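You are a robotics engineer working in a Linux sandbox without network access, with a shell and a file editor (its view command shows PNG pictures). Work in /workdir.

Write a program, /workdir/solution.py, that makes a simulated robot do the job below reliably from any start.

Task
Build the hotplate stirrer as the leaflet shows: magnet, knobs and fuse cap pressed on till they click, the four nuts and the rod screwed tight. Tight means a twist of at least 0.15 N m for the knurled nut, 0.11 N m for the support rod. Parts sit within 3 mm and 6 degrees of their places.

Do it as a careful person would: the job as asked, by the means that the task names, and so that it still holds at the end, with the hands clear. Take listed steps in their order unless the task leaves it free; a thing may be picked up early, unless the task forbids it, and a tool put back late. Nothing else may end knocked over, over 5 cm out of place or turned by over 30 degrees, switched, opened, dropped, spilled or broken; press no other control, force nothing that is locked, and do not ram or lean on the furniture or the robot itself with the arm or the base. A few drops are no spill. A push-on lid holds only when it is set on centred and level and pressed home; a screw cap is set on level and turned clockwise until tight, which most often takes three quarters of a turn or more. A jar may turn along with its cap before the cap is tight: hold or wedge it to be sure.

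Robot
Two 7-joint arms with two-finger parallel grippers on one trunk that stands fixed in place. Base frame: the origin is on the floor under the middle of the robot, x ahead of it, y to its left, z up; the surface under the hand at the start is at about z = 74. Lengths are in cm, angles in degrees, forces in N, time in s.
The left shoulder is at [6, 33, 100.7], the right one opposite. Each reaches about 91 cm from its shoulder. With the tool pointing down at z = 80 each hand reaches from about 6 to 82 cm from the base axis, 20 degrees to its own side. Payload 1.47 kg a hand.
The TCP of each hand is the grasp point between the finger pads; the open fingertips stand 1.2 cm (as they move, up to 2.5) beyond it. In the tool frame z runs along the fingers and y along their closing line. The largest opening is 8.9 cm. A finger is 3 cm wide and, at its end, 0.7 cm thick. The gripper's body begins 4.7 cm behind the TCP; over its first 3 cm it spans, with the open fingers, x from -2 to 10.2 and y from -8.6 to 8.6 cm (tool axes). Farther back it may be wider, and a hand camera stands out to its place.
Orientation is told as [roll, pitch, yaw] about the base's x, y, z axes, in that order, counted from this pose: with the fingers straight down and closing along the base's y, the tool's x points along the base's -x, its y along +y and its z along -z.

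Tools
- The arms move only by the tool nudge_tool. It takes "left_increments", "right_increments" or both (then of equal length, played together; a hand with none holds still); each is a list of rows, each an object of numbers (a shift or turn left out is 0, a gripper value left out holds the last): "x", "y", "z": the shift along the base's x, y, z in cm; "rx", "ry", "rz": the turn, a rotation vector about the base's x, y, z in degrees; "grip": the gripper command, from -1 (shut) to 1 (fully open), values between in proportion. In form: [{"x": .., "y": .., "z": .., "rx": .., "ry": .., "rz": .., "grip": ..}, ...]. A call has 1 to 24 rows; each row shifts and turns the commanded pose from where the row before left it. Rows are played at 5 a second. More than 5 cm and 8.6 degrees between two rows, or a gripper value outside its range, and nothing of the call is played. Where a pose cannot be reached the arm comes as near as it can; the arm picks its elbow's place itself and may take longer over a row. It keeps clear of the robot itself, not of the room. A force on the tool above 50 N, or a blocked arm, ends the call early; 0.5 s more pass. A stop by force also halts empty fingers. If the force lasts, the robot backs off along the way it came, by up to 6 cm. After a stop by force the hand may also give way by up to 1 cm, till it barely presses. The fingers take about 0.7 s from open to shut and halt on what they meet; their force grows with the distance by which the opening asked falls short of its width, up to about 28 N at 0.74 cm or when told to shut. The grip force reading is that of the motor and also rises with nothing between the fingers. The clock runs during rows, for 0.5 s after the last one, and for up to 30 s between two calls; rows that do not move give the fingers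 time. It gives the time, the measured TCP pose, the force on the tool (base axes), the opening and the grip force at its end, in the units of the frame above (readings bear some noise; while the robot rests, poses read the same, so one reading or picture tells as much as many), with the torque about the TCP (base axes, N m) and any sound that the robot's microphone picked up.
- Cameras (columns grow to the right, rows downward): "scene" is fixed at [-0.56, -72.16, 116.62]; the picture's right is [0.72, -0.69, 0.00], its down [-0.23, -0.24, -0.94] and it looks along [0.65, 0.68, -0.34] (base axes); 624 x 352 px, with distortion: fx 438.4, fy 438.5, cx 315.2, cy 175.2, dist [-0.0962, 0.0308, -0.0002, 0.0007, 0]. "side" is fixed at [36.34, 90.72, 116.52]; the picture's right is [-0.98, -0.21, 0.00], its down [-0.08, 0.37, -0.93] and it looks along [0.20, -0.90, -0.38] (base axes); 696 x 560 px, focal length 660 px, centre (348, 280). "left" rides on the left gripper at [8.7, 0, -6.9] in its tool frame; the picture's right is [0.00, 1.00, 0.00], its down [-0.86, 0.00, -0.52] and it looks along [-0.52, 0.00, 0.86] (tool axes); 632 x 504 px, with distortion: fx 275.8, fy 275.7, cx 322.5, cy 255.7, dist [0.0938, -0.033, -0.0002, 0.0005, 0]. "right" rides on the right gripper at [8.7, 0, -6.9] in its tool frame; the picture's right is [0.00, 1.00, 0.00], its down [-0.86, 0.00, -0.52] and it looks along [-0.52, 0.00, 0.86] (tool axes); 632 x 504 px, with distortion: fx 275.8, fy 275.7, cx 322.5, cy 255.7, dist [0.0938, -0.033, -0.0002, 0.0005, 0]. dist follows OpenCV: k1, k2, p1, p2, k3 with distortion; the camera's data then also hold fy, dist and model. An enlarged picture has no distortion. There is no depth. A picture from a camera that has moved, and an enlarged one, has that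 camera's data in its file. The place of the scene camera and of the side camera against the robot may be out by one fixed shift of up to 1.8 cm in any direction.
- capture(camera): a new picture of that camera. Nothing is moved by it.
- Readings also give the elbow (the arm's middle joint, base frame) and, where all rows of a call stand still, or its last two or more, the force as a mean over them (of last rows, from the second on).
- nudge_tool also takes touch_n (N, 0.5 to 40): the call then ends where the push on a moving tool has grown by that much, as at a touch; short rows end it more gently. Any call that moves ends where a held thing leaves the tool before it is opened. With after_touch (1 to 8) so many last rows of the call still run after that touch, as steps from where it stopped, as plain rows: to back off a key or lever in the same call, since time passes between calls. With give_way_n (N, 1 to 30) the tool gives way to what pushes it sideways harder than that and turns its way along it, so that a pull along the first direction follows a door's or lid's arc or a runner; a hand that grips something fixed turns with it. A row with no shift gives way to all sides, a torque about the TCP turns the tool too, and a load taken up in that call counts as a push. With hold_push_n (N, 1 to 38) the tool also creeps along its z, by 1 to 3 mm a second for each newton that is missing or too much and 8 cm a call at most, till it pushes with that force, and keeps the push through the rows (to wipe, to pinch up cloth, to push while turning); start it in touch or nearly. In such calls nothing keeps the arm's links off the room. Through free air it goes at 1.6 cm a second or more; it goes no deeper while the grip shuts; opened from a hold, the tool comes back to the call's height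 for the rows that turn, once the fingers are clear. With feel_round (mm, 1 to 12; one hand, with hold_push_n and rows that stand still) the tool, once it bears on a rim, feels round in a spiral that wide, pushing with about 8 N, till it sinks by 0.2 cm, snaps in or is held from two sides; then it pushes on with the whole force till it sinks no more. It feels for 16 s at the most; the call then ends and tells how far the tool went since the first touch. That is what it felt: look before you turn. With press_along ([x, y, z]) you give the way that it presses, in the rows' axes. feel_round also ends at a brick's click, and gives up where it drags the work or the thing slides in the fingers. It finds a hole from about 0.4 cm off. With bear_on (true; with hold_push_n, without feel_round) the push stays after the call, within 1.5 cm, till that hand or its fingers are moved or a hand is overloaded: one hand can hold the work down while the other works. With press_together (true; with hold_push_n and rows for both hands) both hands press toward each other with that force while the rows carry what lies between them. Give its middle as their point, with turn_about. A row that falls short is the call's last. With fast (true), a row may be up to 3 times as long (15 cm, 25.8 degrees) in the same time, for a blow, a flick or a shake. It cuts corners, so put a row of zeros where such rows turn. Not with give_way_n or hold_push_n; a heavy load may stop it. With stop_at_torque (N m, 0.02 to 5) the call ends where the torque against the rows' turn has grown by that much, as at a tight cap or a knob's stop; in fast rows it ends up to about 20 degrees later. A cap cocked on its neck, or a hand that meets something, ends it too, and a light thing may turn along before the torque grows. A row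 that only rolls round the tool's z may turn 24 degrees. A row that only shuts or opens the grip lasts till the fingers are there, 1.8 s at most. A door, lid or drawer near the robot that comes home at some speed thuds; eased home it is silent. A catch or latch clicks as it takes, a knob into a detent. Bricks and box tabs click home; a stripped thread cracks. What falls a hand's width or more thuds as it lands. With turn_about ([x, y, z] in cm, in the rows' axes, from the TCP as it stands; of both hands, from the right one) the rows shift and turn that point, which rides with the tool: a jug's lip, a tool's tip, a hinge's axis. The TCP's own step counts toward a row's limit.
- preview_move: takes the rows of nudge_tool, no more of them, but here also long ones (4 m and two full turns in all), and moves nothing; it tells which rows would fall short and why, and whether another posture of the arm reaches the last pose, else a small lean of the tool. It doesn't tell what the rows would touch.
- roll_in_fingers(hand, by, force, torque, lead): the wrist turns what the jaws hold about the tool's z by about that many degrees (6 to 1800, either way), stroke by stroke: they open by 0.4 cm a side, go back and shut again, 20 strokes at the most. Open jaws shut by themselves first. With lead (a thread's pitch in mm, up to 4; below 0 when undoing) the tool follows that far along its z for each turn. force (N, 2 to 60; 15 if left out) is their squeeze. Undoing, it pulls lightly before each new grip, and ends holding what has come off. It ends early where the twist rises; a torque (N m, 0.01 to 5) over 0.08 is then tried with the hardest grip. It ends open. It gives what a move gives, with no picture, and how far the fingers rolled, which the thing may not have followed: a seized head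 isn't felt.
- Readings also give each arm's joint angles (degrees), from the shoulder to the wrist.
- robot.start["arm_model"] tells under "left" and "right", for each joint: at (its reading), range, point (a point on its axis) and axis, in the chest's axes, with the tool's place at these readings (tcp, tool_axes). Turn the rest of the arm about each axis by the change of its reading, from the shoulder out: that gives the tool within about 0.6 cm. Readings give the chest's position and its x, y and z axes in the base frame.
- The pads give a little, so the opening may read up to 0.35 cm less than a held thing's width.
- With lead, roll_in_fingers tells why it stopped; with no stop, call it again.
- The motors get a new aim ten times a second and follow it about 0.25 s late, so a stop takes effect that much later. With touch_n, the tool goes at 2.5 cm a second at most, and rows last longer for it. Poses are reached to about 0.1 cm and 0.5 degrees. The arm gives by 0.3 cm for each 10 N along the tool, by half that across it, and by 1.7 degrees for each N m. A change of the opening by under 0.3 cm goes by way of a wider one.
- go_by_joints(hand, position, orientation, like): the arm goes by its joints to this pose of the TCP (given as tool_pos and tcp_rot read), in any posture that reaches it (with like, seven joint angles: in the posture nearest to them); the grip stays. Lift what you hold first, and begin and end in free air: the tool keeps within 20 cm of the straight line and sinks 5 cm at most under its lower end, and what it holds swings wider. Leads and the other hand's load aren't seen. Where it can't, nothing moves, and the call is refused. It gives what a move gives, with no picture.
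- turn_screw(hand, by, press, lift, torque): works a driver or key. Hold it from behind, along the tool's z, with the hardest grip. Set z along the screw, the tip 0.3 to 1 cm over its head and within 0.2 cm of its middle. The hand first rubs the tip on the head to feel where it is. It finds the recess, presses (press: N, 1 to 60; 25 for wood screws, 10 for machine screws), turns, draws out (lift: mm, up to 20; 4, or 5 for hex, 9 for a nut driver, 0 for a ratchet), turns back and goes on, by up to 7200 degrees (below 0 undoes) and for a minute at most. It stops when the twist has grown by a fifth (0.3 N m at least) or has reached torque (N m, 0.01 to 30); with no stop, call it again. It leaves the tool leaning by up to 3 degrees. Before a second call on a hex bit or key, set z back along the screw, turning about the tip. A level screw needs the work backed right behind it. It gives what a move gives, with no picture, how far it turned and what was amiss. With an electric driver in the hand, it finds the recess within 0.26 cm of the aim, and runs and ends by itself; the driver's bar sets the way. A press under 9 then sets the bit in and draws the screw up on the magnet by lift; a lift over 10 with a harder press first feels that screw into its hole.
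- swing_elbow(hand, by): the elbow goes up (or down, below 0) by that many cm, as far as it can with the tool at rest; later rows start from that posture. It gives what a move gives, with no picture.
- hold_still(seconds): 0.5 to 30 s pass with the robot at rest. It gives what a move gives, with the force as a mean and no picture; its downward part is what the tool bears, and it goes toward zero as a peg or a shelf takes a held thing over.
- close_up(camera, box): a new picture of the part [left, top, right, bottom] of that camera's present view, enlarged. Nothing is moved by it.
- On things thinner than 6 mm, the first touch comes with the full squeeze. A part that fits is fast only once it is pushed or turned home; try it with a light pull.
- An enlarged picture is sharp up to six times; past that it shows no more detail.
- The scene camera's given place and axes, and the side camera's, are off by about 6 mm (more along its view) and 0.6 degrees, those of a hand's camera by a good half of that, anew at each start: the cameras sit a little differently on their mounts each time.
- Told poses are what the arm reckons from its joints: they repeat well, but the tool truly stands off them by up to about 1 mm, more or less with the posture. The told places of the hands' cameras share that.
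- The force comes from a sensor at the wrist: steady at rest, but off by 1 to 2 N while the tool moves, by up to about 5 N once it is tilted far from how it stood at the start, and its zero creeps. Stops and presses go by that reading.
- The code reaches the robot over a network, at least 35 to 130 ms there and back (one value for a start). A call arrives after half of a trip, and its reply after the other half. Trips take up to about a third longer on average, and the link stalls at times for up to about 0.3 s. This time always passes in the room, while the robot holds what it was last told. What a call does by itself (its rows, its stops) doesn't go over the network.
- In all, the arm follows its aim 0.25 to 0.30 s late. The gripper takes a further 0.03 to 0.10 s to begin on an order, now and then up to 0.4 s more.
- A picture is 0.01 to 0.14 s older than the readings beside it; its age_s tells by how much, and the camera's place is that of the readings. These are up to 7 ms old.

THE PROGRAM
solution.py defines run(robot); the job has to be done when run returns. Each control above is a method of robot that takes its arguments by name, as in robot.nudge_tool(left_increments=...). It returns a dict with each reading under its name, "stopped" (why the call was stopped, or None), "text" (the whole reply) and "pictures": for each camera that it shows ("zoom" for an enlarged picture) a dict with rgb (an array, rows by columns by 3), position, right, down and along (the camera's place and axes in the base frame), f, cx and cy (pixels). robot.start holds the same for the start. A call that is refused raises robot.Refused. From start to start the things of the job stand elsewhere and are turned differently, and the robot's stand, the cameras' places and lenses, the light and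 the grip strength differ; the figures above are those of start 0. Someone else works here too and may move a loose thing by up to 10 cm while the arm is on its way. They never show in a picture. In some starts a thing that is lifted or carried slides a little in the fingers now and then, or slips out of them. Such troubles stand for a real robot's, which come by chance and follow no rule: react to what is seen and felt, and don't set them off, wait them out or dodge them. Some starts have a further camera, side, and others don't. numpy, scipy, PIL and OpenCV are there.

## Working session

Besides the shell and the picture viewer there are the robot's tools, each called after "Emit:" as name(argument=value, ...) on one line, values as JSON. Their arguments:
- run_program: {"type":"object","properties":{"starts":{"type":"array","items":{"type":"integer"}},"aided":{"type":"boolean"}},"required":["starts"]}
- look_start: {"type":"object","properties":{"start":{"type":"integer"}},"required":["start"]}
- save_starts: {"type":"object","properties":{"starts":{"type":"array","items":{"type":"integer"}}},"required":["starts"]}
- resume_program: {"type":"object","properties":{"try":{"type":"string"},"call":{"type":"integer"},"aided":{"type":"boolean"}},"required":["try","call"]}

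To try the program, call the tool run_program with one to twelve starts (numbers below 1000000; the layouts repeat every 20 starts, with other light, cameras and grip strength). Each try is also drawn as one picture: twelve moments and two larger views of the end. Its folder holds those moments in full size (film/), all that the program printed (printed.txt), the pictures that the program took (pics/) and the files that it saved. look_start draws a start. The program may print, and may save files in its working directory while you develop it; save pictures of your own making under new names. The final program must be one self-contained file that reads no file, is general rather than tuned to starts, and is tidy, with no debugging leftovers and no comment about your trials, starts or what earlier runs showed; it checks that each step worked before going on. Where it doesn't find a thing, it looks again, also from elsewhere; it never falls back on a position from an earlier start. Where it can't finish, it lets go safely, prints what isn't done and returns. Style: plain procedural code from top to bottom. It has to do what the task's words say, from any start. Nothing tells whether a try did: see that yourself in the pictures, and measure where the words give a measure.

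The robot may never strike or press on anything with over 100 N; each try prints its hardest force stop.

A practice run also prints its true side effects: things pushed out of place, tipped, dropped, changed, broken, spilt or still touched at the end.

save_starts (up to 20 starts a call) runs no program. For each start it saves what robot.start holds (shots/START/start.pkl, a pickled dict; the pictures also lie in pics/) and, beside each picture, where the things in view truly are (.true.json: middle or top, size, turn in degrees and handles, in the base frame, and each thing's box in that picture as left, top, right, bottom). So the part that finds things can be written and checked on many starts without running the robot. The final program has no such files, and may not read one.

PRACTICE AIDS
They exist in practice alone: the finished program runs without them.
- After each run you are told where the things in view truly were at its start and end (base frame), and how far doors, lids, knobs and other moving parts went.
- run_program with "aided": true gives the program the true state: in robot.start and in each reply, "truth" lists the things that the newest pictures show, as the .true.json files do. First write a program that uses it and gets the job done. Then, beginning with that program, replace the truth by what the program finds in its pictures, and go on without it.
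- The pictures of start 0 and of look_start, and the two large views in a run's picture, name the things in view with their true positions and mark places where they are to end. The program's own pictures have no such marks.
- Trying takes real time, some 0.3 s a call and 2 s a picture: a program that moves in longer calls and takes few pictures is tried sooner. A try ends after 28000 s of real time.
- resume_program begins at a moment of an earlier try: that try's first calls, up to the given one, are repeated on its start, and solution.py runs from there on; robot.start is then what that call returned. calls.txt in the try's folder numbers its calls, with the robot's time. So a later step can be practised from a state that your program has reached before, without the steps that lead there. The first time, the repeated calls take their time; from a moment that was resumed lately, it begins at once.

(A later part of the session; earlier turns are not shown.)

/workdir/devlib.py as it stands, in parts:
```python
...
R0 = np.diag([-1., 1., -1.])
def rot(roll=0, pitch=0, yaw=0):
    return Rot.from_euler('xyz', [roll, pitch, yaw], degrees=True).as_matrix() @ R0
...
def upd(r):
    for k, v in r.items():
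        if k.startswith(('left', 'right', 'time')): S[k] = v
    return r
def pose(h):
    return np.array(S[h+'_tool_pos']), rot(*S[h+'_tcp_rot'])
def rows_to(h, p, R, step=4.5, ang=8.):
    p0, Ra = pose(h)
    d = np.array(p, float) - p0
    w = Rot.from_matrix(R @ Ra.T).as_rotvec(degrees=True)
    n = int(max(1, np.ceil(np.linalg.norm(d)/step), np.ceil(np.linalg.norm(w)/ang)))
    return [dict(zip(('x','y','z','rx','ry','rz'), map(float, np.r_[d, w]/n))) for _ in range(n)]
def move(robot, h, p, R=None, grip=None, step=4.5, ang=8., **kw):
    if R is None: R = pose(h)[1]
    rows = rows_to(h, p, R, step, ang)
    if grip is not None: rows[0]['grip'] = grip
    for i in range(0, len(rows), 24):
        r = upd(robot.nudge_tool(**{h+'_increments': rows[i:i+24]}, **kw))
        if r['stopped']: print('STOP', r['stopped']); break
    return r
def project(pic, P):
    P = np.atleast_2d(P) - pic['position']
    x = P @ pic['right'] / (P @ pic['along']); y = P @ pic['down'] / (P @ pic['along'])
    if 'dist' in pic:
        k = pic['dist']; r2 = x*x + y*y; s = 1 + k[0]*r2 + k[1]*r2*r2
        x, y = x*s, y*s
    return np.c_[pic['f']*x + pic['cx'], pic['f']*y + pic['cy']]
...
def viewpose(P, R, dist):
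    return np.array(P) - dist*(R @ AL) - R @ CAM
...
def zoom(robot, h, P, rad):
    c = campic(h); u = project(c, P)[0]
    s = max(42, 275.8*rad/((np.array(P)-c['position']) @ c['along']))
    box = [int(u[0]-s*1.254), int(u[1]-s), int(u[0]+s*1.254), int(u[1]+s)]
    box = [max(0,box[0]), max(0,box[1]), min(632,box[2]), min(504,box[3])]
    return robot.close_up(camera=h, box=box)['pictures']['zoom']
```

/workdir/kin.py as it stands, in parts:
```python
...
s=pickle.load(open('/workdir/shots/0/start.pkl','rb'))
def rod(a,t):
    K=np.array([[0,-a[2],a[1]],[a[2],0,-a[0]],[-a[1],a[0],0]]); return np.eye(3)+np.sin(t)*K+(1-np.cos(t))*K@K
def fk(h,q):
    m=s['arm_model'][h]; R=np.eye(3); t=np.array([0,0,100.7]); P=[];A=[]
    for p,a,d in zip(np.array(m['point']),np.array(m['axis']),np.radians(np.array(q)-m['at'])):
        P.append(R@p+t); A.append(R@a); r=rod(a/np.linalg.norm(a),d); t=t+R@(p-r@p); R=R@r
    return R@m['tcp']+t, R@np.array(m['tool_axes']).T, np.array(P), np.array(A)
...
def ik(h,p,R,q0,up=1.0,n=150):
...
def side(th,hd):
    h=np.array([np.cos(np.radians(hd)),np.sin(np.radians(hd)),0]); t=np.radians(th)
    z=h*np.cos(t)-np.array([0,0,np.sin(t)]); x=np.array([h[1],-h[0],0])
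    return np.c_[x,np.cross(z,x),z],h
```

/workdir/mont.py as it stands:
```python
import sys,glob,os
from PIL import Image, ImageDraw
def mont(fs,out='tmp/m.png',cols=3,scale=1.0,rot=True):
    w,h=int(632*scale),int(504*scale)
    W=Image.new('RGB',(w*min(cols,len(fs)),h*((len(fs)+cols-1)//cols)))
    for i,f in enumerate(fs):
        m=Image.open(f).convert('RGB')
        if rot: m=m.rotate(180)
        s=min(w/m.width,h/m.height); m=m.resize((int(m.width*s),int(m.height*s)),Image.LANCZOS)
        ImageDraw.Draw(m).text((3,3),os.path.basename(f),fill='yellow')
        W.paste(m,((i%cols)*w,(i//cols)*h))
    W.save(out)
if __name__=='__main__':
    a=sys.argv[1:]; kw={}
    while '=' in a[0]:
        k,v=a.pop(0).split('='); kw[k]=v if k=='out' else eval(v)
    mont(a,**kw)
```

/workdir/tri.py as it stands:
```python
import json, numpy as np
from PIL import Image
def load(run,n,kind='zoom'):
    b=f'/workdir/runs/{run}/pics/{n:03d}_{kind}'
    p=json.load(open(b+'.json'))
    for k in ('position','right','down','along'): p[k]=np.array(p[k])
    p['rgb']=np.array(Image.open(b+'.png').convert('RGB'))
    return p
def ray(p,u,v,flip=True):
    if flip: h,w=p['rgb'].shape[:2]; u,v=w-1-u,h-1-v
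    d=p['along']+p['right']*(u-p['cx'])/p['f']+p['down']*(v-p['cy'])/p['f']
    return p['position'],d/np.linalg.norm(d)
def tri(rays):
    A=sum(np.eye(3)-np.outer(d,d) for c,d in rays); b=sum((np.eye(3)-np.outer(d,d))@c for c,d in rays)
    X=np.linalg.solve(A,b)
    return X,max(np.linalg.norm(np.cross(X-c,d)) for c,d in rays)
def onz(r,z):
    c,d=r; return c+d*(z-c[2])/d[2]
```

```bash
cd /workdir; python3 -c "
from kin import *
np.set_printoptions(precision=1,suppress=True)
q0=[70,-50,-90,130,-90,50,-130]
for hd in (-60,-75):
 for up in (0.0,1.0):
  print('HD',hd,up)
  for c in ([62.2,21.4],[54,16],[74,22],[60,34],[64,10]):
   q=q0
   for th,z in ((31,78.5),(12,80.5)):
    R,h=side(th,hd); p=np.r_[np.array(c)+[-6.5,6.5],z]
    q,e=ik('left',p,R,q,up); _,_,P,A=fk('left',q); print(c,th,q,round(e,3),P[3],P[5],A[5])
  for c in ([50,2],[45,13],[40,-3],[54,-7]):
    R,h=side(0,hd); p=np.r_[np.array(c)+[-5,8],83]
    q,e=ik('left',p,R,q0,up); _,_,P,A=fk('left',q); print(c,q,round(e,3),P[3],P[5],A[5])
"; python3 -c "
from tri import *
from devlib import project
np.set_printoptions(precision=2,suppress=True)
a=load('006_start0',20); b=load('006_start0',26)
print(a['rgb'].shape)
l=load('006_start0',0,'left'); r=load('006_start0',0,'right')
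for z in (93,94,95,96): print(z,project(l,[47.3,18.2,z]),project(a,[47.3,18.2,z]), project(a,[53,7,83.4]))
print(project(l,[47.3,18.2,76]))
"
```

```text
HD -60 0.0
[62.2, 21.4] 31 [  87.2  -94.9 -111.1  131.5  -68.9   25.3 -136.1] 0.0 [ 9.5 62.2 96.3] [39.  45.8 86.7] [ 0.4  0.7 -0.6]
[62.2, 21.4] 12 [  77.5 -114.  -112.9  131.2  -58.4   28.8 -157.2] 0.0 [ 5.1 59.4 86.9] [37.2 45.8 82.7] [ 0.2  0.4 -0.9]
[54, 16] 31 [  84.3  -86.5 -120.2  145.8  -87.3   13.1 -119.3] 0.0 [ 7.6 62.7 99.9] [32.  41.9 85.5] [ 0.6  0.7 -0.4]
[54, 16] 12 [  70.4 -106.4 -126.2  147.4  -68.1   17.4 -153.2] 0.0 [ 0.8 60.1 89.4] [29.2 40.6 82.3] [ 0.3  0.4 -0.9]
[74, 22] 31 [ 106.  -100.3 -102.8  107.   -60.8   31.9 -141.7] 0.0 [18.8 59.1 94.3] [50.5 45.9 87.2] [ 0.3  0.7 -0.7]
[74, 22] 12 [ 100.7 -116.   -99.3  107.2  -49.9   31.7 -160.9] 0.0 [15.9 57.5 87.1] [48.9 46.3 83.2] [ 0.2  0.3 -0.9]
[60, 34] 31 [  72.5  -97.2 -106.1  126.8  -53.2   42.4 -156. ] 0.0 [ 2.1 62.1 95.6] [36.1 56.7 88.6] [ 0.1  0.6 -0.8]
[60, 34] 12 [  66.4 -112.1 -106.8  123.9  -43.3   47.3 -169.6] 0.0 [-0.  59.4 88.3] [34.8 57.9 84.3] [ 0.1  0.3 -1. ]
[64, 10] 31 [ 108.8  -88.9 -115.3  125.8  -90.3   10.3 -105.5] 0.0 [20.  59.2 99. ] [43.3 37.1 84.9] [ 0.8  0.6 -0.2]
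[64, 10] 12 [  99.  -110.  -116.   128.3  -74.7    8.3 -138.1] 0.0 [14.8 58.7 88.5] [40.  35.5 80.7] [ 0.5  0.5 -0.7]
[50, 2] [  91.6 -116.  -132.6  136.7 -126.4   -5.3 -102.1] 0.01 [10.6 57.7 84.7] [31.3 30.8 75.6] [ 0.8  0.5 -0.2]
[45, 13] [  46.  -109.1 -143.   159.5  -60.4   26.3 -174.4] 0.0 [-10.   54.1  87.1] [21.1 38.6 82.3] [ 0.1  0.  -1. ]
[40, -3] [  80.4 -116.  -143.7  145.2 -175.     1.6  -63.7] 0.084 [ 5.  57.7 84.1] [25.2 30.2 75.7] [0.8 0.4 0.5]
[54, -7] [ 113.2 -116.  -112.7  120.8 -175.     1.2  -43.3] 0.116 [20.5 54.5 86. ] [42.7 28.2 79.2] [0.6 0.3 0.8]
HD -60 1.0
[62.2, 21.4] 31 [  96.3  -70.9 -114.   137.6  -13.8    7.8 -175. ] 0.0 [ 13.9  60.7 108.3] [38.4 42.7 90.6] [-0.2  0.5 -0.9]
[62.2, 21.4] 12 [  83.4  -99.3 -113.7  134.3  -32.    18.1 -175. ] 0.0 [ 7.5 61.9 93.9] [37.  45.1 85. ] [-0.   0.2 -1. ]
[54, 16] 31 [  93.3  -67.1 -115.7  155.5  -14.8   -6.3 -175. ] 0.0 [ 12.3  60.5 110. ] [30.2 37.3 90.6] [-0.2  0.5 -0.9]
[54, 16] 12 [  77.8  -94.1 -123.3  151.6  -38.     6.1 -175. ] 0.0 [ 4.1 62.3 95.8] [28.8 39.7 85. ] [-0.   0.2 -1. ]
[74, 22] 31 [ 113.8  -75.1 -114.8  111.8   -8.8   16.9 -175. ] 0.0 [ 22.   57.5 106.1] [50.2 43.3 90.6] [-0.2  0.5 -0.9]
[74, 22] 12 [ 103.1 -103.4 -104.7  109.6  -27.2   24.  -175. ] 0.0 [17.3 59.3 92.6] [48.8 45.7 85. ] [-0.   0.2 -1. ]
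[60, 34] 31 [  78.5  -77.7 -111.2  129.8  -24.6   30.1 -175. ] 0.0 [  5.   62.4 105.1] [36.2 55.3 90.6] [-0.2  0.5 -0.9]
[60, 34] 12 [  68.3 -105.6 -108.2  124.8  -35.    43.2 -175. ] 0.001 [ 0.4 60.7 91.3] [34.8 57.7 85. ] [-0.   0.2 -1. ]
[64, 10] 31 [ 117.1  -69.8 -117.2  136.3  -16.4   -8.6 -163.2] 0.0 [ 23.   56.1 108.6] [40.  32.2 89.3] [ 0.   0.6 -0.8]
[64, 10] 12 [ 104.1  -96.5 -114.8  135.3  -27.    -3.2 -175. ] 0.0 [17.6 59.8 95.2] [38.8 33.7 85. ] [-0.   0.2 -1. ]
[50, 2] [  94.8 -115.2 -125.9  131.  -157.6   -7.6  -65. ] 0.0 [12.4 57.7 85.4] [35.4 33.  76.1] [0.8 0.5 0.4]
[45, 13] [  46.7 -108.5 -142.6  159.7  -59.3   25.6 -175. ] 0.002 [-9.8 54.4 87.4] [21.1 38.6 82.4] [ 0.1  0.  -1. ]
[40, -3] [  80.4 -116.  -143.7  145.2 -175.     1.6  -63.7] 0.084 [ 5.  57.7 84.1] [25.2 30.2 75.7] [0.8 0.4 0.5]
[54, -7] [ 113.2 -116.  -112.7  120.8 -175.     1.2  -43.3] 0.116 [20.5 54.5 86. ] [42.7 28.2 79.2] [0.6 0.3 0.8]
HD -75 0.0
[62.2, 21.4] 31 [  90.9  -97.4 -105.2  123.1  -52.1   42.7 -156.4] 0.0 [11.5 61.8 95.6] [43.1 48.  88.6] [ 0.3  0.6 -0.8]
[62.2, 21.4] 12 [  85.2 -112.5 -105.   120.3  -42.5   47.3 -169.7] 0.0 [ 8.8 59.9 88.2] [42.1 49.6 84.3] [ 0.1  0.2 -1. ]
[54, 16] 31 [  83.3  -93.1 -112.5  141.3  -61.4   32.4 -148.7] 0.0 [ 7.4 62.5 97.1] [35.2 43.2 87.8] [ 0.4  0.6 -0.7]
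[54, 16] 12 [  73.9 -109.5 -116.3  139.2  -50.3   38.3 -166.4] 0.0 [ 3.1 60.1 88.7] [34.  44.3 83.9] [ 0.2  0.3 -1. ]
[74, 22] 31 [ 111.6 -100.4  -98.1   95.5  -46.5   49.6 -160.9] 0.0 [21.4 57.8 94.7] [54.7 48.3 89.1] [ 0.2  0.6 -0.8]
[74, 22] 12 [ 109.  -113.6  -92.8   92.7  -37.7   53.1 -172.8] 0.0 [19.6 56.6 88.7] [53.9 50.1 84.7] [ 0.1  0.2 -1. ]
[60, 34] 31 [  80.4  -96.1 -102.3  115.6  -42.4   58.1 -169.9] 0.0 [ 6.2 62.5 96.5] [40.6 59.7 90.1] [ 0.   0.5 -0.8]
[60, 34] 12 [  76.8 -113.3  -99.   109.7  -37.9   67.1 -175. ] 0.0 [ 5.  60.1 88.3] [39.9 62.  85. ] [ 0.   0.2 -1. ]
[64, 10] 31 [ 106.8  -97.  -107.4  122.4  -62.2   29.6 -141.8] 0.0 [19.2 59.2 95.6] [45.6 37.7 87.2] [ 0.5  0.6 -0.7]
[64, 10] 12 [  99.1 -115.4 -106.6  121.7  -53.3   32.7 -160. ] 0.0 [15.  57.7 86.8] [44.2 38.5 83.1] [ 0.3  0.3 -0.9]
[50, 2] [  85.8 -116.  -126.2  144.9  -53.5   17.1 -169.4] 0.0 [ 8.4 58.2 85.1] [31.4 31.9 81.6] [ 0.2  0.  -1. ]
[45, 13] [  52.6 -113.9 -130.1  150.4  -49.    44.7 -175. ] 0.0 [-6.2 55.6 85.8] [26.3 42.9 82.3] [ 0.1  0.  -1. ]
[40, -3] [ 110.8  -96.9 -141.3  148.8  -95.5  -23.4 -131.5] 0.0 [19.3 58.6 93.1] [23.7 27.5 77.3] [ 0.7  0.2 -0.7]
[54, -7] [ 113.6 -116.  -118.   134.2  -52.6    0.6 -164.9] 0.0 [20.4 54.3 85.6] [35.5 22.9 81. ] [ 0.3  0.1 -1. ]
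HD -75 1.0
[62.2, 21.4] 31 [  96.6  -78.3 -111.   126.   -23.7   30.9 -175. ] 0.0 [ 14.2  61.3 104.8] [42.8 46.7 90.6] [-0.   0.5 -0.9]
[62.2, 21.4] 12 [  86.9 -106.1 -106.7  121.2  -34.3   43.4 -175. ] 0.002 [ 9.5 61.  91.1] [42.1 49.4 85. ] [ 0.   0.2 -1. ]
[54, 16] 31 [  91.3  -71.9 -113.5  145.6  -23.7   17.3 -175. ] 0.0 [ 11.5  61.4 107.8] [34.6 41.3 90.6] [-0.   0.5 -0.9]
[54, 16] 12 [  77.9 -100.7 -116.2  140.7  -37.7   31.9 -175. ] 0.001 [ 4.7 61.7 93. ] [33.9 44.  85. ] [ 0.   0.2 -1. ]
[74, 22] 31 [ 115.2  -84.2 -109.5   97.7  -21.2   40.7 -175. ] 0.002 [ 23.   57.4 101.9] [54.6 47.3 90.7] [-0.1  0.5 -0.9]
[74, 22] 12 [ 109.1 -110.3  -95.3   93.1  -32.8   51.2 -175. ] 0.007 [19.9 57.1 90.1] [53.9 50.  85. ] [ 0.   0.2 -1. ]
[60, 34] 31 [  82.   -88.9 -105.4  116.4  -34.2   53.7 -175. ] 0.003 [ 6.9 62.7 99.9] [40.6 59.3 90.7] [-0.1  0.5 -0.9]
[60, 34] 12 [  76.9 -112.8  -99.3  109.7  -37.4   66.8 -175. ] 0.007 [ 5.  60.2 88.6] [39.9 62.  85. ] [ 0.   0.2 -1. ]
[64, 10] 31 [ 114.9  -73.2 -113.7  127.4  -13.4   14.2 -175. ] 0.0 [ 22.4  57.  107.1] [44.6 35.3 90.6] [-0.   0.5 -0.9]
[64, 10] 12 [ 103.2 -101.7 -109.5  124.2  -30.2   23.6 -175. ] 0.0 [17.3 59.5 93.1] [43.9 38.  85. ] [ 0.   0.2 -1. ]
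[50, 2] [  88.1 -112.6 -125.1  146.   -45.7   14.2 -175. ] 0.0 [ 9.5 59.  86.7] [31.3 31.9 82.3] [ 0.1  0.  -1. ]
[45, 13] [  52.8 -113.7 -130.   150.4  -48.8   44.5 -175. ] 0.004 [-6.2 55.7 85.9] [26.3 42.9 82.4] [ 0.1  0.  -1. ]
[40, -3] [  93.5 -105.9 -140.7  159.2  -57.4   -5.5 -175. ] 0.0 [11.  59.8 88.8] [21.3 26.9 82.3] [ 0.1  0.  -1. ]
[54, -7] [ 114.6 -113.4 -116.9  136.   -40.1   -1.3 -175. ] 0.0 [21.  54.6 86.9] [35.3 22.9 82.3] [ 0.1  0.  -1. ]
(560, 696, 3)
93 [[357.7  292.41]] [[574.94 198.48]] [[456.58 355.18]]
94 [[358.73 298.23]] [[575.76 165.44]] [[456.58 355.18]]
95 [[359.82 304.39]] [[576.59 132.07]] [[456.58 355.18]]
96 [[360.99 310.94]] [[577.42  98.37]] [[456.58 355.18]]
[[346.36 227.41]]
```

```bash
cd /workdir; cat >> kin.py <<'EOF'
def allik(h,p,R,n=72):
    """closed form over the wrist-offset angle q7"""
    out=[]; sg=-1 if h=='left' else 1
    S=np.array([6,33*-sg,100.7]); lim=np.array(s['arm_model'][h]['range'])
    L1=np.hypot(5.25,29.3); L2=np.hypot(7.75,34.25)
    Rz=lambda t:rod(np.array([0,0,sg]),t); Ry=lambda t:rod(np.array([0,1.,0]),t)
    Z=np.diag([-1.,-1,1]); 
    for q7 in np.radians(np.linspace(-174,174,n)):
        R6=R@Z.T@Rz(q7).T
        W=p-R6@np.array([-7.6,0,24.7]); a6=R6[:,1]; d=np.linalg.norm(W-S)
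        if d>L1+L2-1e-3 or d<10: continue
        g=np.arccos((d*d-L1*L1-L2*L2)/(2*L1*L2)); q4=g+np.arctan2(5.25,29.3)+np.arctan2(7.75,34.25)
        v=Ry(q4).T@np.array([5.25,0,29.3])+[-7.75,0,34.25]
        u=(W-S)/d; c=v[2]/d
        t=a6-u*(a6@u); k=-c*(a6@u)/np.linalg.norm(t); t/=np.linalg.norm(t); m=1-c*c-k*k
        if m<0: continue
        for sgn in (1,-1):
            a5=c*u+k*t+sgn*np.sqrt(m)*np.cross(u,t)
            x4=((W-S)-v[2]*a5)/v[0]; R4=np.c_[x4,np.cross(a5,x4),a5]
            R3=R4@Ry(q4).T; e=Rot.from_matrix(R3).as_euler('ZYZ')
            M=R4.T@R6; q5=np.arctan2(-M[0,1],M[1,1]); q6=np.arctan2(-M[2,0],M[2,2])
            for ee in (e,np.array([e[0]+np.pi,-e[1],e[2]+np.pi])):
                q=np.degrees([sg*ee[0],ee[1],sg*ee[2],q4,sg*q5,q6,q7]); q=(q+180)%360-180
                if ((q>lim[:,0])&(q<lim[:,1])).all(): out.append(q)
    return out
EOF
python3 -c "
from kin import *
np.set_printoptions(precision=0,suppress=True)
lim=np.array(s['arm_model']['left']['range'])
def best(p,R):
    b=[]
    for q in allik('left',p,R):
        pp,RR,P,A=fk('left',q); assert np.linalg.norm(pp-p)<0.5,(pp,p)
        low=min(P[5][2]-5-5*abs(A[5][2]),P[3][2]-8)-74; mg=min((q-lim[:,0]).min(),(lim[:,1]-q).min())
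        b.append((min(low,mg/2.5),low,mg,q,P[3]))
    if not b: return None
    b=max(b,key=lambda x:x[0]); return 'low %.1f mg %.0f'%b[1:3],b[3],b[4]
for flip in (0,1):
 for hd in (-30,-45,-60):
  print('HD',hd,'flip',flip)
  F=np.diag([-1.,-1,1]) if flip else np.eye(3)
  for c in ([54,16],[74,22],[60,34]):
    R,h=side(12,hd); print('  pick',c,*best(np.r_[np.array(c)+[-7,7],80.5],R@F))
  for c in ([52,2],[45,13],[42,-3],[54,-7]):
    R,h=side(0,hd); print('  place',c,*(best(np.r_[np.array(c)+[-5.5,7.5],83],R@F) or [None]))
"
```

```text
HD -30 flip 0
  pick [54, 16] low 9.4 mg 24 [  95.  -54. -118.  157.  137.   44.   51.] [ 13.  58. 116.]
  pick [74, 22] low 14.0 mg 44 [-42.  42.  35. 121. 131.  46.  91.] [ 25.  46. 119.]
  pick [60, 34] low 14.0 mg 41 [  86.  -50. -121.  140.  100.   36.   91.] [  9.  57. 118.]
  place [52, 2] low 7.6 mg 19 [ 142.  -45. -131.  158.  156.   85.   56.] [ 27.  44. 119.]
  place [45, 13] low 5.3 mg 13 [-98.  67.  51. 168. 115.  49.  42.] [  6.  62. 109.]
  place [42, -3] low 8.1 mg 20 [ 130.   45.  -50.  161. -130.   70.  120.] [ -6.  13. 119.]
  place [54, -7] low 8.8 mg 23 [  98.   44.  -46.  145. -152.   73.  115.] [  6.  10. 119.]
HD -45 flip 0
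  pick [54, 16] low 12.1 mg 30 [  93.  -57. -114.  151.  112.   30.   71.] [ 12.  58. 115.]
  pick [74, 22] low 12.5 mg 39 [ 128.  -51. -136.  114.   99.   40.  105.] [ 24.  50. 116.]
  pick [60, 34] low 11.9 mg 46 [  93.  -46. -129.  133.   75.   46.  110.] [ 11.  56. 119.]
  place [52, 2] low 10.2 mg 26 [-26.  31.  34. 155. 140.  81.  76.] [ 24.  39. 123.]
  place [45, 13] low 8.3 mg 18 [-117.   93.   61.  163.   90.    7.   61.] [-3. 61. 97.]
  place [42, -3] low 6.8 mg 16 [-38.  48.  48. 165. 143.  83.  51.] [ 27.  45. 118.]
  place [54, -7] low 8.9 mg 23 [-22.  43.  45. 145. 152.  74.  66.] [ 28.  38. 120.]
HD -60 flip 0
  pick [54, 16] low 13.1 mg 34 [  94.  -56. -114.  147.   78.   29.  100.] [ 13.  58. 115.]
  pick [74, 22] low 9.9 mg 42 [ 125.  -58. -133.  106.   67.   43.  125.] [ 25.  53. 113.]
  pick [60, 34] low 11.3 mg 60 [-56.  38.  19. 121.  70.  73. 115.] [ 20.  50. 121.]
  place [52, 2] low 11.5 mg 32 [ -6.  28.  10. 149. 123.  84.  91.] [ 24.  34. 124.]
  place [45, 13] low 11.5 mg 22 [ 19.  31. -37. 159. 105. 109.  91.] [ 25.  30. 124.]
  place [42, -3] low 8.3 mg 22 [ 131.  -48. -127.  159.  123.   63.   61.] [ 25.  48. 118.]
  place [54, -7] low 11.5 mg 37 [  7.  31.  13. 141. 138.  79.  91.] [ 25.  29. 123.]
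HD -30 flip 1
  pick [54, 16] low 9.9 mg 24 [ -82.   50.   62.  157.  137.   47. -125.] [ 14.  56. 117.]
  pick [74, 22] low 14.0 mg 45 [-44.  44.  38. 121. 130.  45. -91.] [ 25.  47. 119.]
  pick [60, 34] low 14.0 mg 42 [  82.  -56. -116.  139.   97.   30.  -91.] [  7.  59. 115.]
  place [52, 2] low 7.6 mg 20 [ -81.  -45.  131.  158. -155.   85.  -56.] [  6.  10. 119.]
  place [45, 13] low 5.1 mg 13 [  80.  -69. -129.  168.  115.   47. -140.] [  5.  62. 108.]
  place [42, -3] low 8.3 mg 19 [ 128.   43.  -49.  162. -130.   72.  -61.] [ -5.  13. 120.]
  place [54, -7] low 8.9 mg 23 [  97.   42.  -45.  145. -152.   74.  -66.] [  7.  10. 120.]
HD -45 flip 1
  pick [54, 16] low 11.9 mg 31 [  92.  -59. -113.  150.  112.   28. -110.] [ 12.  59. 114.]
  pick [74, 22] low 12.7 mg 50 [ 120.  -59. -125.  114.   93.   30.  -76.] [ 23.  54. 113.]
  pick [60, 34] low 12.1 mg 40 [  99.  -42. -135.  133.   79.   51.  -71.] [ 13.  54. 120.]
  place [52, 2] low 10.6 mg 26 [ -16.   29.   26.  155.  143.   84. -100.] [ 24.  36. 124.]
  place [45, 13] low 8.8 mg 18 [-102.   67.   60.  163.   97.   34. -115.] [  4.  61. 110.]
  place [42, -3] low 6.6 mg 16 [ -39.   49.   49.  165.  142.   82. -130.] [ 27.  45. 117.]
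  place [54, -7] low 8.8 mg 24 [ -24.   44.   46.  144.  151.   73. -115.] [ 29.  39. 119.]
HD -60 flip 1
  pick [54, 16] low 13.2 mg 34 [  97.  -51. -117.  147.   81.   34.  -81.] [ 14.  57. 117.]
  pick [74, 22] low 10.1 mg 38 [ 128.  -56. -137.  106.   71.   46.  -56.] [ 25.  52. 114.]
  pick [60, 34] low 11.5 mg 60 [-47.  37.   9. 121.  74.  77. -66.] [ 22.  48. 121.]
  place [52, 2] low 11.5 mg 33 [-12.  29.  16. 148. 121.  82. -91.] [ 24.  36. 124.]
  place [45, 13] low 11.5 mg 23 [  6.  28. -27. 158. 102. 102. -91.] [ 24.  33. 124.]
  place [42, -3] low 8.8 mg 21 [ -43.   42.   49.  160.  125.   69. -115.] [ 25.  45. 120.]
  place [54, -7] low 11.5 mg 38 [  3.  32.  17. 141. 137.  78. -91.] [ 26.  30. 123.]
```

```bash
cd /workdir; cat runs/006_start0/calls.txt | sed -n 18,25p | tr '\n' ';'; cat >> devlib.py <<'EOF'
T0=time.time()
def show(tag,h,r):
    print(tag, r.get('time_s'), round(time.time()-T0), r[h+'_tool_pos'], r[h+'_tcp_rot'], 'F', r.get(h+'_mean force',r[h+'_ft_force']), r[h+'_torque'], 'w', r[h+'_width'], r[h+'_finger_force'], [round(v) for v in r[h+'_joint angles']], (r['stopped'] or '')[:60], [l for l in r['text'].split('\n') if not l.startswith(('left','right','time','chest','stopped'))])
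def side(th,hd):
    h=np.array([np.cos(np.radians(hd)),np.sin(np.radians(hd)),0]); t=np.radians(th)
    z=h*np.cos(t)-np.array([0,0,np.sin(t)]); x=np.array([h[1],-h[0],0])
    return np.c_[x,np.cross(z,x),z],h
def euler(R): return Rot.from_matrix(R@R0).as_euler('xyz',degrees=True).tolist()
SC=dict(position=np.array([36.34,90.72,116.52]),right=np.array([-0.9769,-0.2137,0]),down=np.array([-0.081,0.3702,-0.9254]),along=np.array([0.1977,-0.904,-0.379]),f=659.7,cx=348,cy=280)
def sz(robot,P,s,names=()):
    u=project(SC,P)[0]; r=robot.close_up(camera='side',box=[max(0,int(u[0]-s*1.24)),max(0,int(u[1]-s)),min(696,int(u[0]+s*1.24)),min(560,int(u[1]+s))])
    print([(t['name'],t['centre'],t['yaw'],t['tilt']) for t in r.get('truth',[]) if t['name'] in names])
EOF
cat devlib.py > solution.py; cat >> solution.py <<'EOF'
def run(robot):
    upd(robot.start); h='left'; N=['white top plate']
    c=np.array([62.2,21.4,77.4]); H=-38
    R,hd=side(32,H); dg=side(0,-48)[1]
    corner=c-dg*9.2
    w=3.7
    tip=corner+hd*2.4+[0,0,-0.2]
    tcp=tip-R[:,2]*2.45
    move(robot,h,[58,9,108],grip=w/4.44-1)
    move(robot,h,[48,36,108])
    r=upd(robot.go_by_joints(hand=h,position=(tcp-hd*3+[0,0,24]).tolist(),orientation=euler(R),like=[95,-50,-125,135,100,35,90])); show('gbj',h,r)
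    r=move(robot,h,tcp-hd*2.5+[0,0,4],R); show('pre',h,r)
    r=move(robot,h,tcp-hd*2.5,R,step=0.3,touch_n=5); show('pre2',h,r)
    robot.close_up(camera=h,box=[0,0,632,504])
    r=move(robot,h,tcp,R,step=0.3,touch_n=4); show('in',h,r)
    robot.close_up(camera=h,box=[150,200,500,480]); sz(robot,corner,60,N)
    R2,_=side(12,H)
    tip2=corner+hd*1.8+[0,0,2.8]
    r=move(robot,h,tip2-R2[:,2]*2.45,R2,step=0.3,ang=1.5); show('tilt',h,r)
    robot.close_up(camera=h,box=[150,200,500,480]); sz(robot,corner,60,N)
    r=upd(robot.nudge_tool(left_increments=[{'grip':-0.3},{'grip':-0.4},{'grip':-0.5},{'grip':-1},{},{}])); show('grip',h,r)
    robot.close_up(camera=h,box=[150,200,500,480]); sz(robot,corner,60,N)
    R3,_=side(0,H)
    r=move(robot,h,tip2-R3[:,2]*2.45+[0,0,7],R3,step=0.7); show('lift',h,r)
    show('hold',h,upd(robot.hold_still(seconds=3)))
    sz(robot,corner+[3,-3,6],80,N); robot.close_up(camera=h,box=[0,0,632,504])
    R4,_=side(-20,H)
    r=move(robot,h,tip2-R4[:,2]*2.45+[0,0,24],R4,step=1.5); show('up',h,r)
    P=tip2+[0,0,24]+R4[:,2]*7
    move(robot,'right',[52,-15,95],rot(0,-70,60))
    robot.capture(camera='right'); zoom(robot,'right',P,10)
    sz(robot,P,90,N)
    show('hold',h,upd(robot.hold_still(seconds=3)))
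EOF
```

```text
18 29.0 s nudge_tool;19 29.0 s close_up;20 31.2 s nudge_tool;21 31.3 s close_up;22 34.3 s nudge_tool;23 37.5 s nudge_tool;24 41.9 s nudge_tool;25 41.9 s close_up;
```

Emit:
resume_program(try="006_start0", call=20, aided=true)

```text
start 0: the program ran to its end; ended at 71 s after 25 calls; force stops 0; side effects: hp top is still touched; picture: runs/007_start0/film.png
truly, at the start (base frame, cm): hotplate housing middle [55.9, 2.0, 78.7], turned -90.0 degrees; stirrer motor middle [70.4, -19.1, 76.6], turned -58.0 degrees; circuit board middle [58.5, -34.5, 77.3], turned -92.0 degrees; control panel middle [68.8, -33.1, 76.1], turned -86.0 degrees; fuse middle [50.0, 26.1, 76.2], turned -93.0 degrees; heat shield middle [46.2, 39.3, 76.7], turned -93.0 degrees; ceramic spacer middle [38.1, 8.0, 75.0], turned 150.0 degrees; ceramic spacer middle [51.7, -41.8, 75.6], turned 55.0 degrees; ceramic spacer middle [44.2, -24.5, 75.6], turned 11.0 degrees; ceramic spacer middle [43.4, -19.2, 75.6], turned 102.0 degrees; heater plate middle [63.2, 38.4, 76.9], turned -93.0 degrees; white top plate middle [62.2, 21.4, 77.4], turned -93.0 degrees; ring magnet middle [59.1, -19.9, 75.1], turned 150.0 degrees; red knob middle [36.9, -6.4, 74.9], turned 82.0 degrees; blue knob middle [40.2, -29.3, 75.5], turned 4.0 degrees; fuse cap middle [49.8, 29.8, 75.6], turned 34.0 degrees
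truly, at the end (base frame, cm): hotplate housing middle [55.9, 2.0, 78.7], turned -90.0 degrees; stirrer motor middle [70.4, -19.1, 76.6], turned -58.0 degrees; circuit board middle [58.5, -34.5, 77.3], turned -92.0 degrees; control panel middle [68.8, -33.1, 76.1], turned -86.0 degrees; fuse middle [50.0, 26.1, 76.2], turned -93.0 degrees; heat shield middle [58.1, 2.0, 80.3], turned -90.0 degrees; ceramic spacer middle [38.1, 8.0, 75.0], turned 150.0 degrees; ceramic spacer middle [51.7, -41.8, 75.6], turned 55.0 degrees; ceramic spacer middle [44.2, -24.5, 75.6], turned 11.0 degrees; ceramic spacer middle [43.4, -19.2, 75.6], turned 102.0 degrees; heater plate middle [63.2, 38.4, 76.9], turned -93.0 degrees; white top plate middle [62.8, 20.8, 107.0], turned -95.0 degrees; ring magnet middle [59.1, -19.9, 75.1], turned 150.0 degrees; red knob middle [36.9, -6.4, 74.9], turned 82.0 degrees; blue knob middle [40.2, -29.3, 75.5], turned 4.0 degrees; fuse cap middle [49.8, 29.8, 75.6], turned 34.0 degrees
gbj 41.3 94 [53.97, 29.95, 102.52] [-58.2, 0.1, 52.2] F [1.1, 0.4, 0.3] [-0.02, 0.16, -0.15] w 3.68 0.0 [109, 36, -128, 143, 96, 67, 163]  []
pre 42.9 97 [54.33, 29.52, 82.51] [-57.9, -0.1, 51.7] F [0.9, 1.0, 0.6] [-0.05, 0.16, -0.17] w 3.68 0.1 [60, 27, -69, 145, 120, 63, 129]  []
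pre2 46.3 103 [54.33, 29.51, 78.5] [-57.8, -0.1, 51.9] F [0.8, 0.9, 0.8] [-0.03, 0.17, -0.18] w 3.68 0.0 [53, 35, -61, 144, 127, 69, 126]  []
in 48.8 109 [56.3, 28.06, 78.42] [-58.3, 0.0, 51.9] F [1.0, 0.9, -0.4] [-0.04, 0.16, -0.19] w 3.73 0.4 [53, 37, -58, 141, 129, 67, 128]  []
[('white top plate', [62.6, 21.1, 77.4], -94.0, 0)]
tilt 52.3 123 [55.58, 28.68, 80.66] [-77.7, 0.2, 52.4] F [1.9, 0.6, 0.0] [0.03, 0.21, -0.28] w 3.73 0.2 [40, 40, -52, 146, 138, 93, 117]  []
[('white top plate', [62.8, 20.9, 78.1], -94.0, 10)]
grip 54.9 133 [55.59, 28.71, 80.72] [-77.7, 0.3, 52.4] F [1.12, 1.12, 0.57] [0.01, 0.17, -0.26] w 2.39 27.4 [40, 40, -52, 146, 138, 93, 117]  []
[('white top plate', [62.9, 20.7, 78.3], -94.0, 13)]
lift 57.6 141 [55.41, 28.56, 87.16] [-89.9, -0.1, 51.6] F [1.6, 0.9, -1.7] [0.32, 0.41, -0.28] w 2.39 27.4 [38, 34, -53, 149, 137, 103, 115]  []
hold 61.1 149 [55.42, 28.55, 87.16] [-89.9, -0.1, 51.6] F [1.52, 1.05, -1.77] [0.32, 0.41, -0.3] w 2.39 27.3 [38, 34, -53, 148, 137, 103, 115]  []
[('white top plate', [62.9, 20.3, 87.0], -94.0, 1)]
up 64.1 158 [55.63, 28.61, 103.29] [-110.2, 0.0, 52.4] F [1.3, 1.2, -1.8] [0.36, 0.31, -0.25] w 2.39 27.9 [44, 11, -62, 151, 134, 102, 115]  []
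[('white top plate', [62.8, 20.8, 107.0], -95.0, 20)]
hold 70.8 175 [55.75, 28.55, 103.28] [-110.2, 0.0, 52.4] F [1.08, 1.03, -1.53] [0.4, 0.37, -0.26] w 2.39 27.7 [44, 11, -62, 151, 134, 102, 115]  []
```

```bash
cd /workdir; R=runs/007_start0; ls $R/pics/*.png | wc -l; F=($(ls $R/pics/*.png | tail -12)); python3 mont.py rot=False cols=4 scale=0.7 ${F[@]}
```

```text
12
```

View /workdir/tmp/m.png

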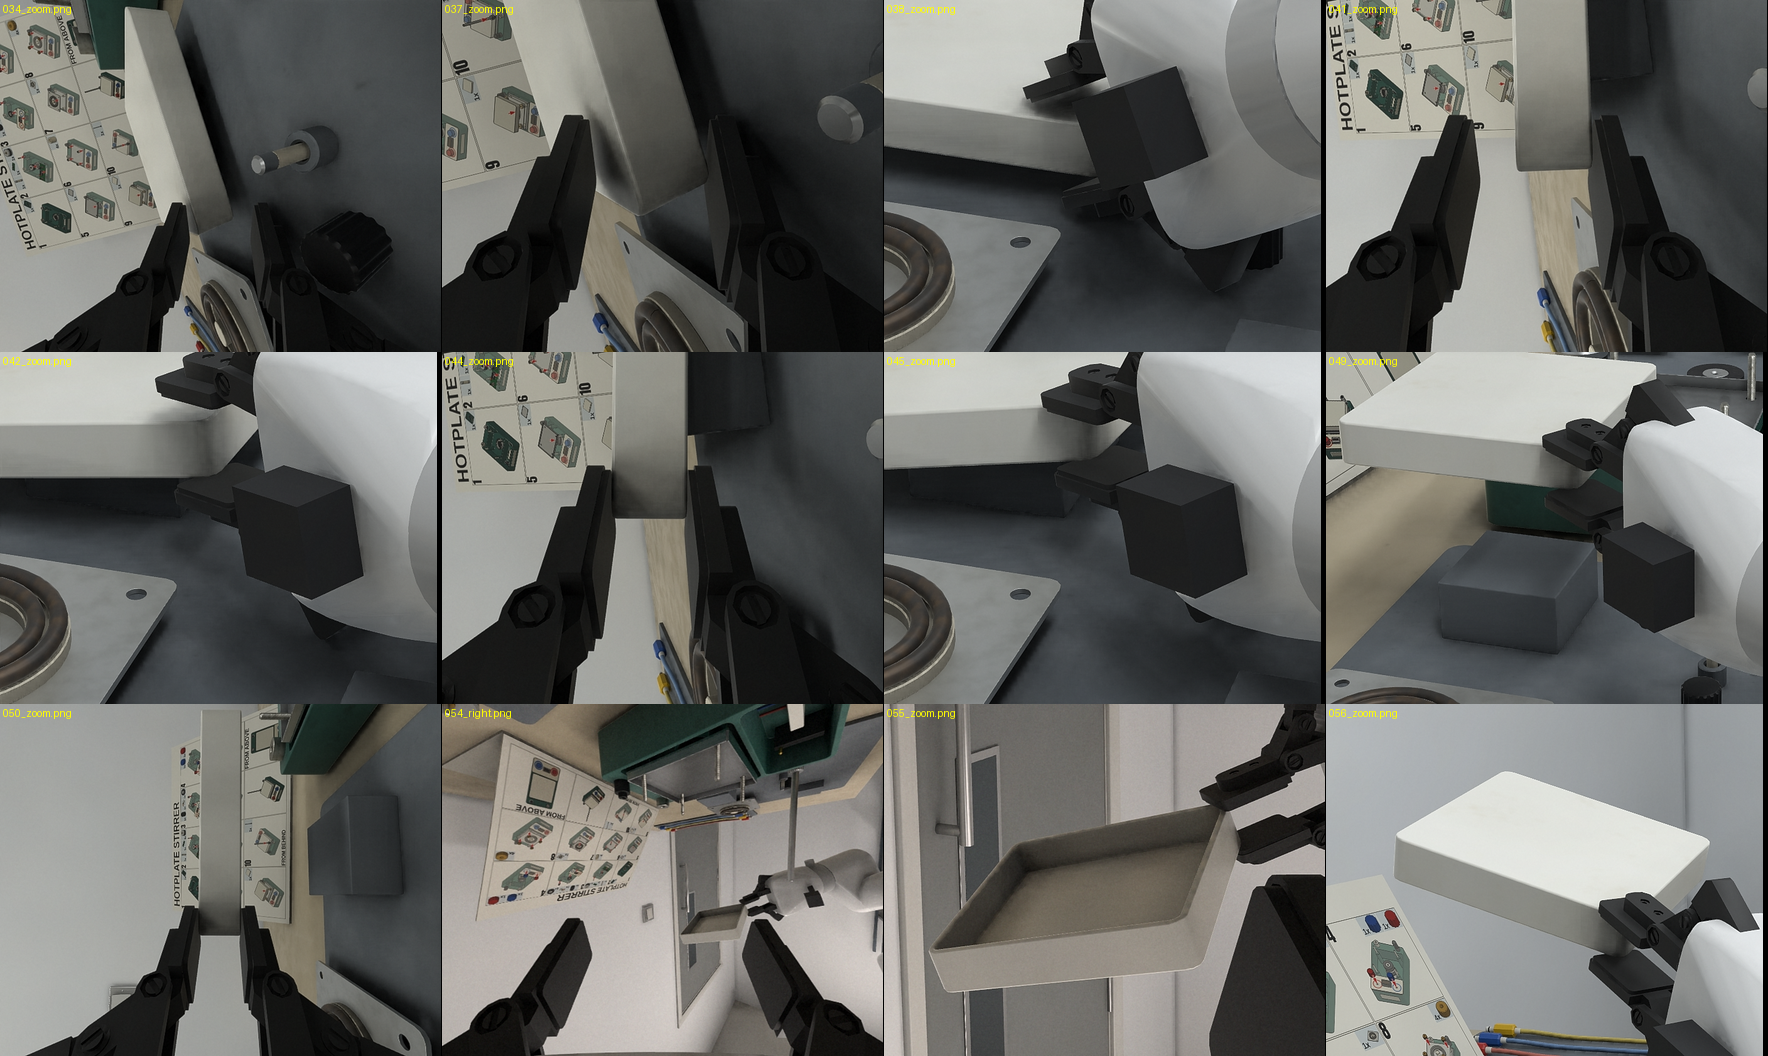

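```bash
cd /workdir
cat devlib.py > solution.py; cat >> solution.py <<'EOF'
LOG=[]
def snap(robot,h,tag,P=None,rad=None,box=None):
    z=zoom(robot,h,P,rad) if box is None else robot.close_up(camera=h,box=box)['pictures']['zoom']
    LOG.append(dict(tag=tag,hand=h,pos=S[h+'_tool_pos'],rot=S[h+'_tcp_rot'],width=S[h+'_width'],q=S[h+'_joint angles'],P=P))
    pickle.dump(LOG,open('log.pkl','wb'))
    return z
def both(robot,pl,Rl,pr,Rr,gl=1,gr=1):
    n=max(len(rows_to('left',pl,Rl)),len(rows_to('right',pr,Rr)))
    def rr(h,p,R,g):
        rows=rows_to(h,p,R); k=len(rows)/n
        return [dict({a:b*k for a,b in rows[0].items()},grip=g) for _ in range(n)]
    upd(robot.nudge_tool(left_increments=rr('left',pl,Rl,gl),right_increments=rr('right',pr,Rr,gr)))
def gold(z):
    hsv=cv2.cvtColor(z['rgb'],cv2.COLOR_RGB2HSV)
    m=((hsv[...,0]>14)&(hsv[...,0]<28)&(hsv[...,1]>135)&(hsv[...,2]>50)).astype(np.uint8)
    m=cv2.morphologyEx(m,cv2.MORPH_CLOSE,np.ones((3,3)))
    n,l,st,ce=cv2.connectedComponentsWithStats(m); out=[]
    for s,c in zip(st[1:],ce[1:]):
        d=z['along']+z['right']*(c[0]-z['cx'])/z['f']+z['down']*(c[1]-z['cy'])/z['f']
        t=(74.9-z['position'][2])/d[2]; P=z['position']+t*d
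        a=s[4]*(t/z['f'])**2*np.linalg.norm(d)**-1
        if 1.3<a<6 and 20<P[0]<92 and -50<P[1]<20: out.append(P)
    return out
def lookat(robot,h,tag,P,rad,dist,yaw,grip):
    sh=np.array([6,33 if h=='left' else -33,100.7]); P=np.array(P,float)
    az=np.arctan2(*(P-sh)[1::-1]); ax=np.array([np.sin(az),-np.cos(az),0])
    for t in range(0,60,8):
        R=Rot.from_rotvec(ax*t,degrees=True).as_matrix()@rot(0,0,yaw if t<10 else np.degrees(az))
        p=viewpose(P,R,dist); W=p-24.7*R[:,2]-sh
        a=W@R[:,2]; r=np.sqrt(W@W-a*a)
        if np.hypot(a,r-7.6)<62: break
    p0=pose(h)[0]; top=max(p[2],p0[2],88 if h=='right' else 101)
    if top-p0[2]>2: move(robot,h,[p0[0],p0[1],top],grip=grip)
    if top-p[2]>7: move(robot,h,[p[0],p[1],top],R,grip=grip)
    move(robot,h,p,R,grip=grip)
    snap(robot,h,tag,P,rad)
def run(robot):
    upd(robot.start); tr=robot.start['truth']; rng=np.random.default_rng(int(abs(S['left_tool_pos'][0])*100))
    pickle.dump(tr,open('truth.pkl','wb'))
    full=[0,0,632,504]; nuts=[]
    get=lambda n:[t for t in tr if t['name']==n]
    both(robot,[40,22,104],rot(),[40,-25,104],rot())
    for h in('left','right'):
        nuts+=gold(snap(robot,h,'over1',box=full)); snap(robot,h,'fingers',box=[130,270,510,504])
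    both(robot,[60,22,104],rot(),[60,-25,104],rot())
    for h in('left','right'): nuts+=gold(snap(robot,h,'over2',box=full))
    N=[]
    for p in nuts:
        if all(np.linalg.norm(p-q)>2.5 for q in N) and np.linalg.norm(p-get('circuit board')[0]['centre'])>7: N.append(p)
    print(np.round(N,1)); H=np.array(get('hotplate housing')[0]['centre'])
    h='left'
    for n,rad,d,g in (('heater plate',8,24,0),('heat shield',8,24,-.6),('fuse',2.5,17,-.5),('white top plate',9,33,0)):
        lookat(robot,h,n,get(n)[0]['centre'],rad,d,0,g)
    f=get('fuse')[0]; a=np.radians(f['yaw']+90); rod=np.array(f['centre'])+[-2.3+7.6*np.sin(a),-7.6,0]
    lookat(robot,h,'rodtop',[rod[0],rod[1],94],4,17,0,-.3); snap(robot,h,'rod',[rod[0],rod[1],83],10)
    cap=get('fuse cap')
    if cap and cap[0]['centre'][1]>5: lookat(robot,h,'fuse cap',cap[0]['centre'],3.2,17,0 if abs(cap[0]['centre'][1]-rod[1])>9 or cap[0]['centre'][0]<rod[0] else 90,-.1)
    for yaw in (0,90): lookat(robot,h,'housing',H,13,33,yaw,1)
    move(robot,h,[38,32,106],rot())
    h='right'
    for yaw in (-90,0): lookat(robot,h,'housing',H,13,33 if yaw else 27,yaw,1)
    items=[(t['name'],t['centre']) for t in tr if t['name'] in('stirrer motor','circuit board','control panel','ceramic spacer','ring magnet','red knob','blue knob') or t['name']=='fuse cap' and t['centre'][1]<=5]+[('nut',p) for p in N[:5]]
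    while items:
        items.sort(key=lambda it:np.linalg.norm(np.array(it[1])[:2]-pose(h)[0][:2])); n,P=items.pop(0)
        big=n in('circuit board','control panel')
        lookat(robot,h,n,P,9 if big else 4.2 if n in('stirrer motor','ring magnet') else 3.2,25 if big else 18.5,0 if P[1]>-5 else rng.uniform(-50,10),0.1)
    print('time',time.time()-T0,S['time_s'])
EOF
```

```text
(no output)
```

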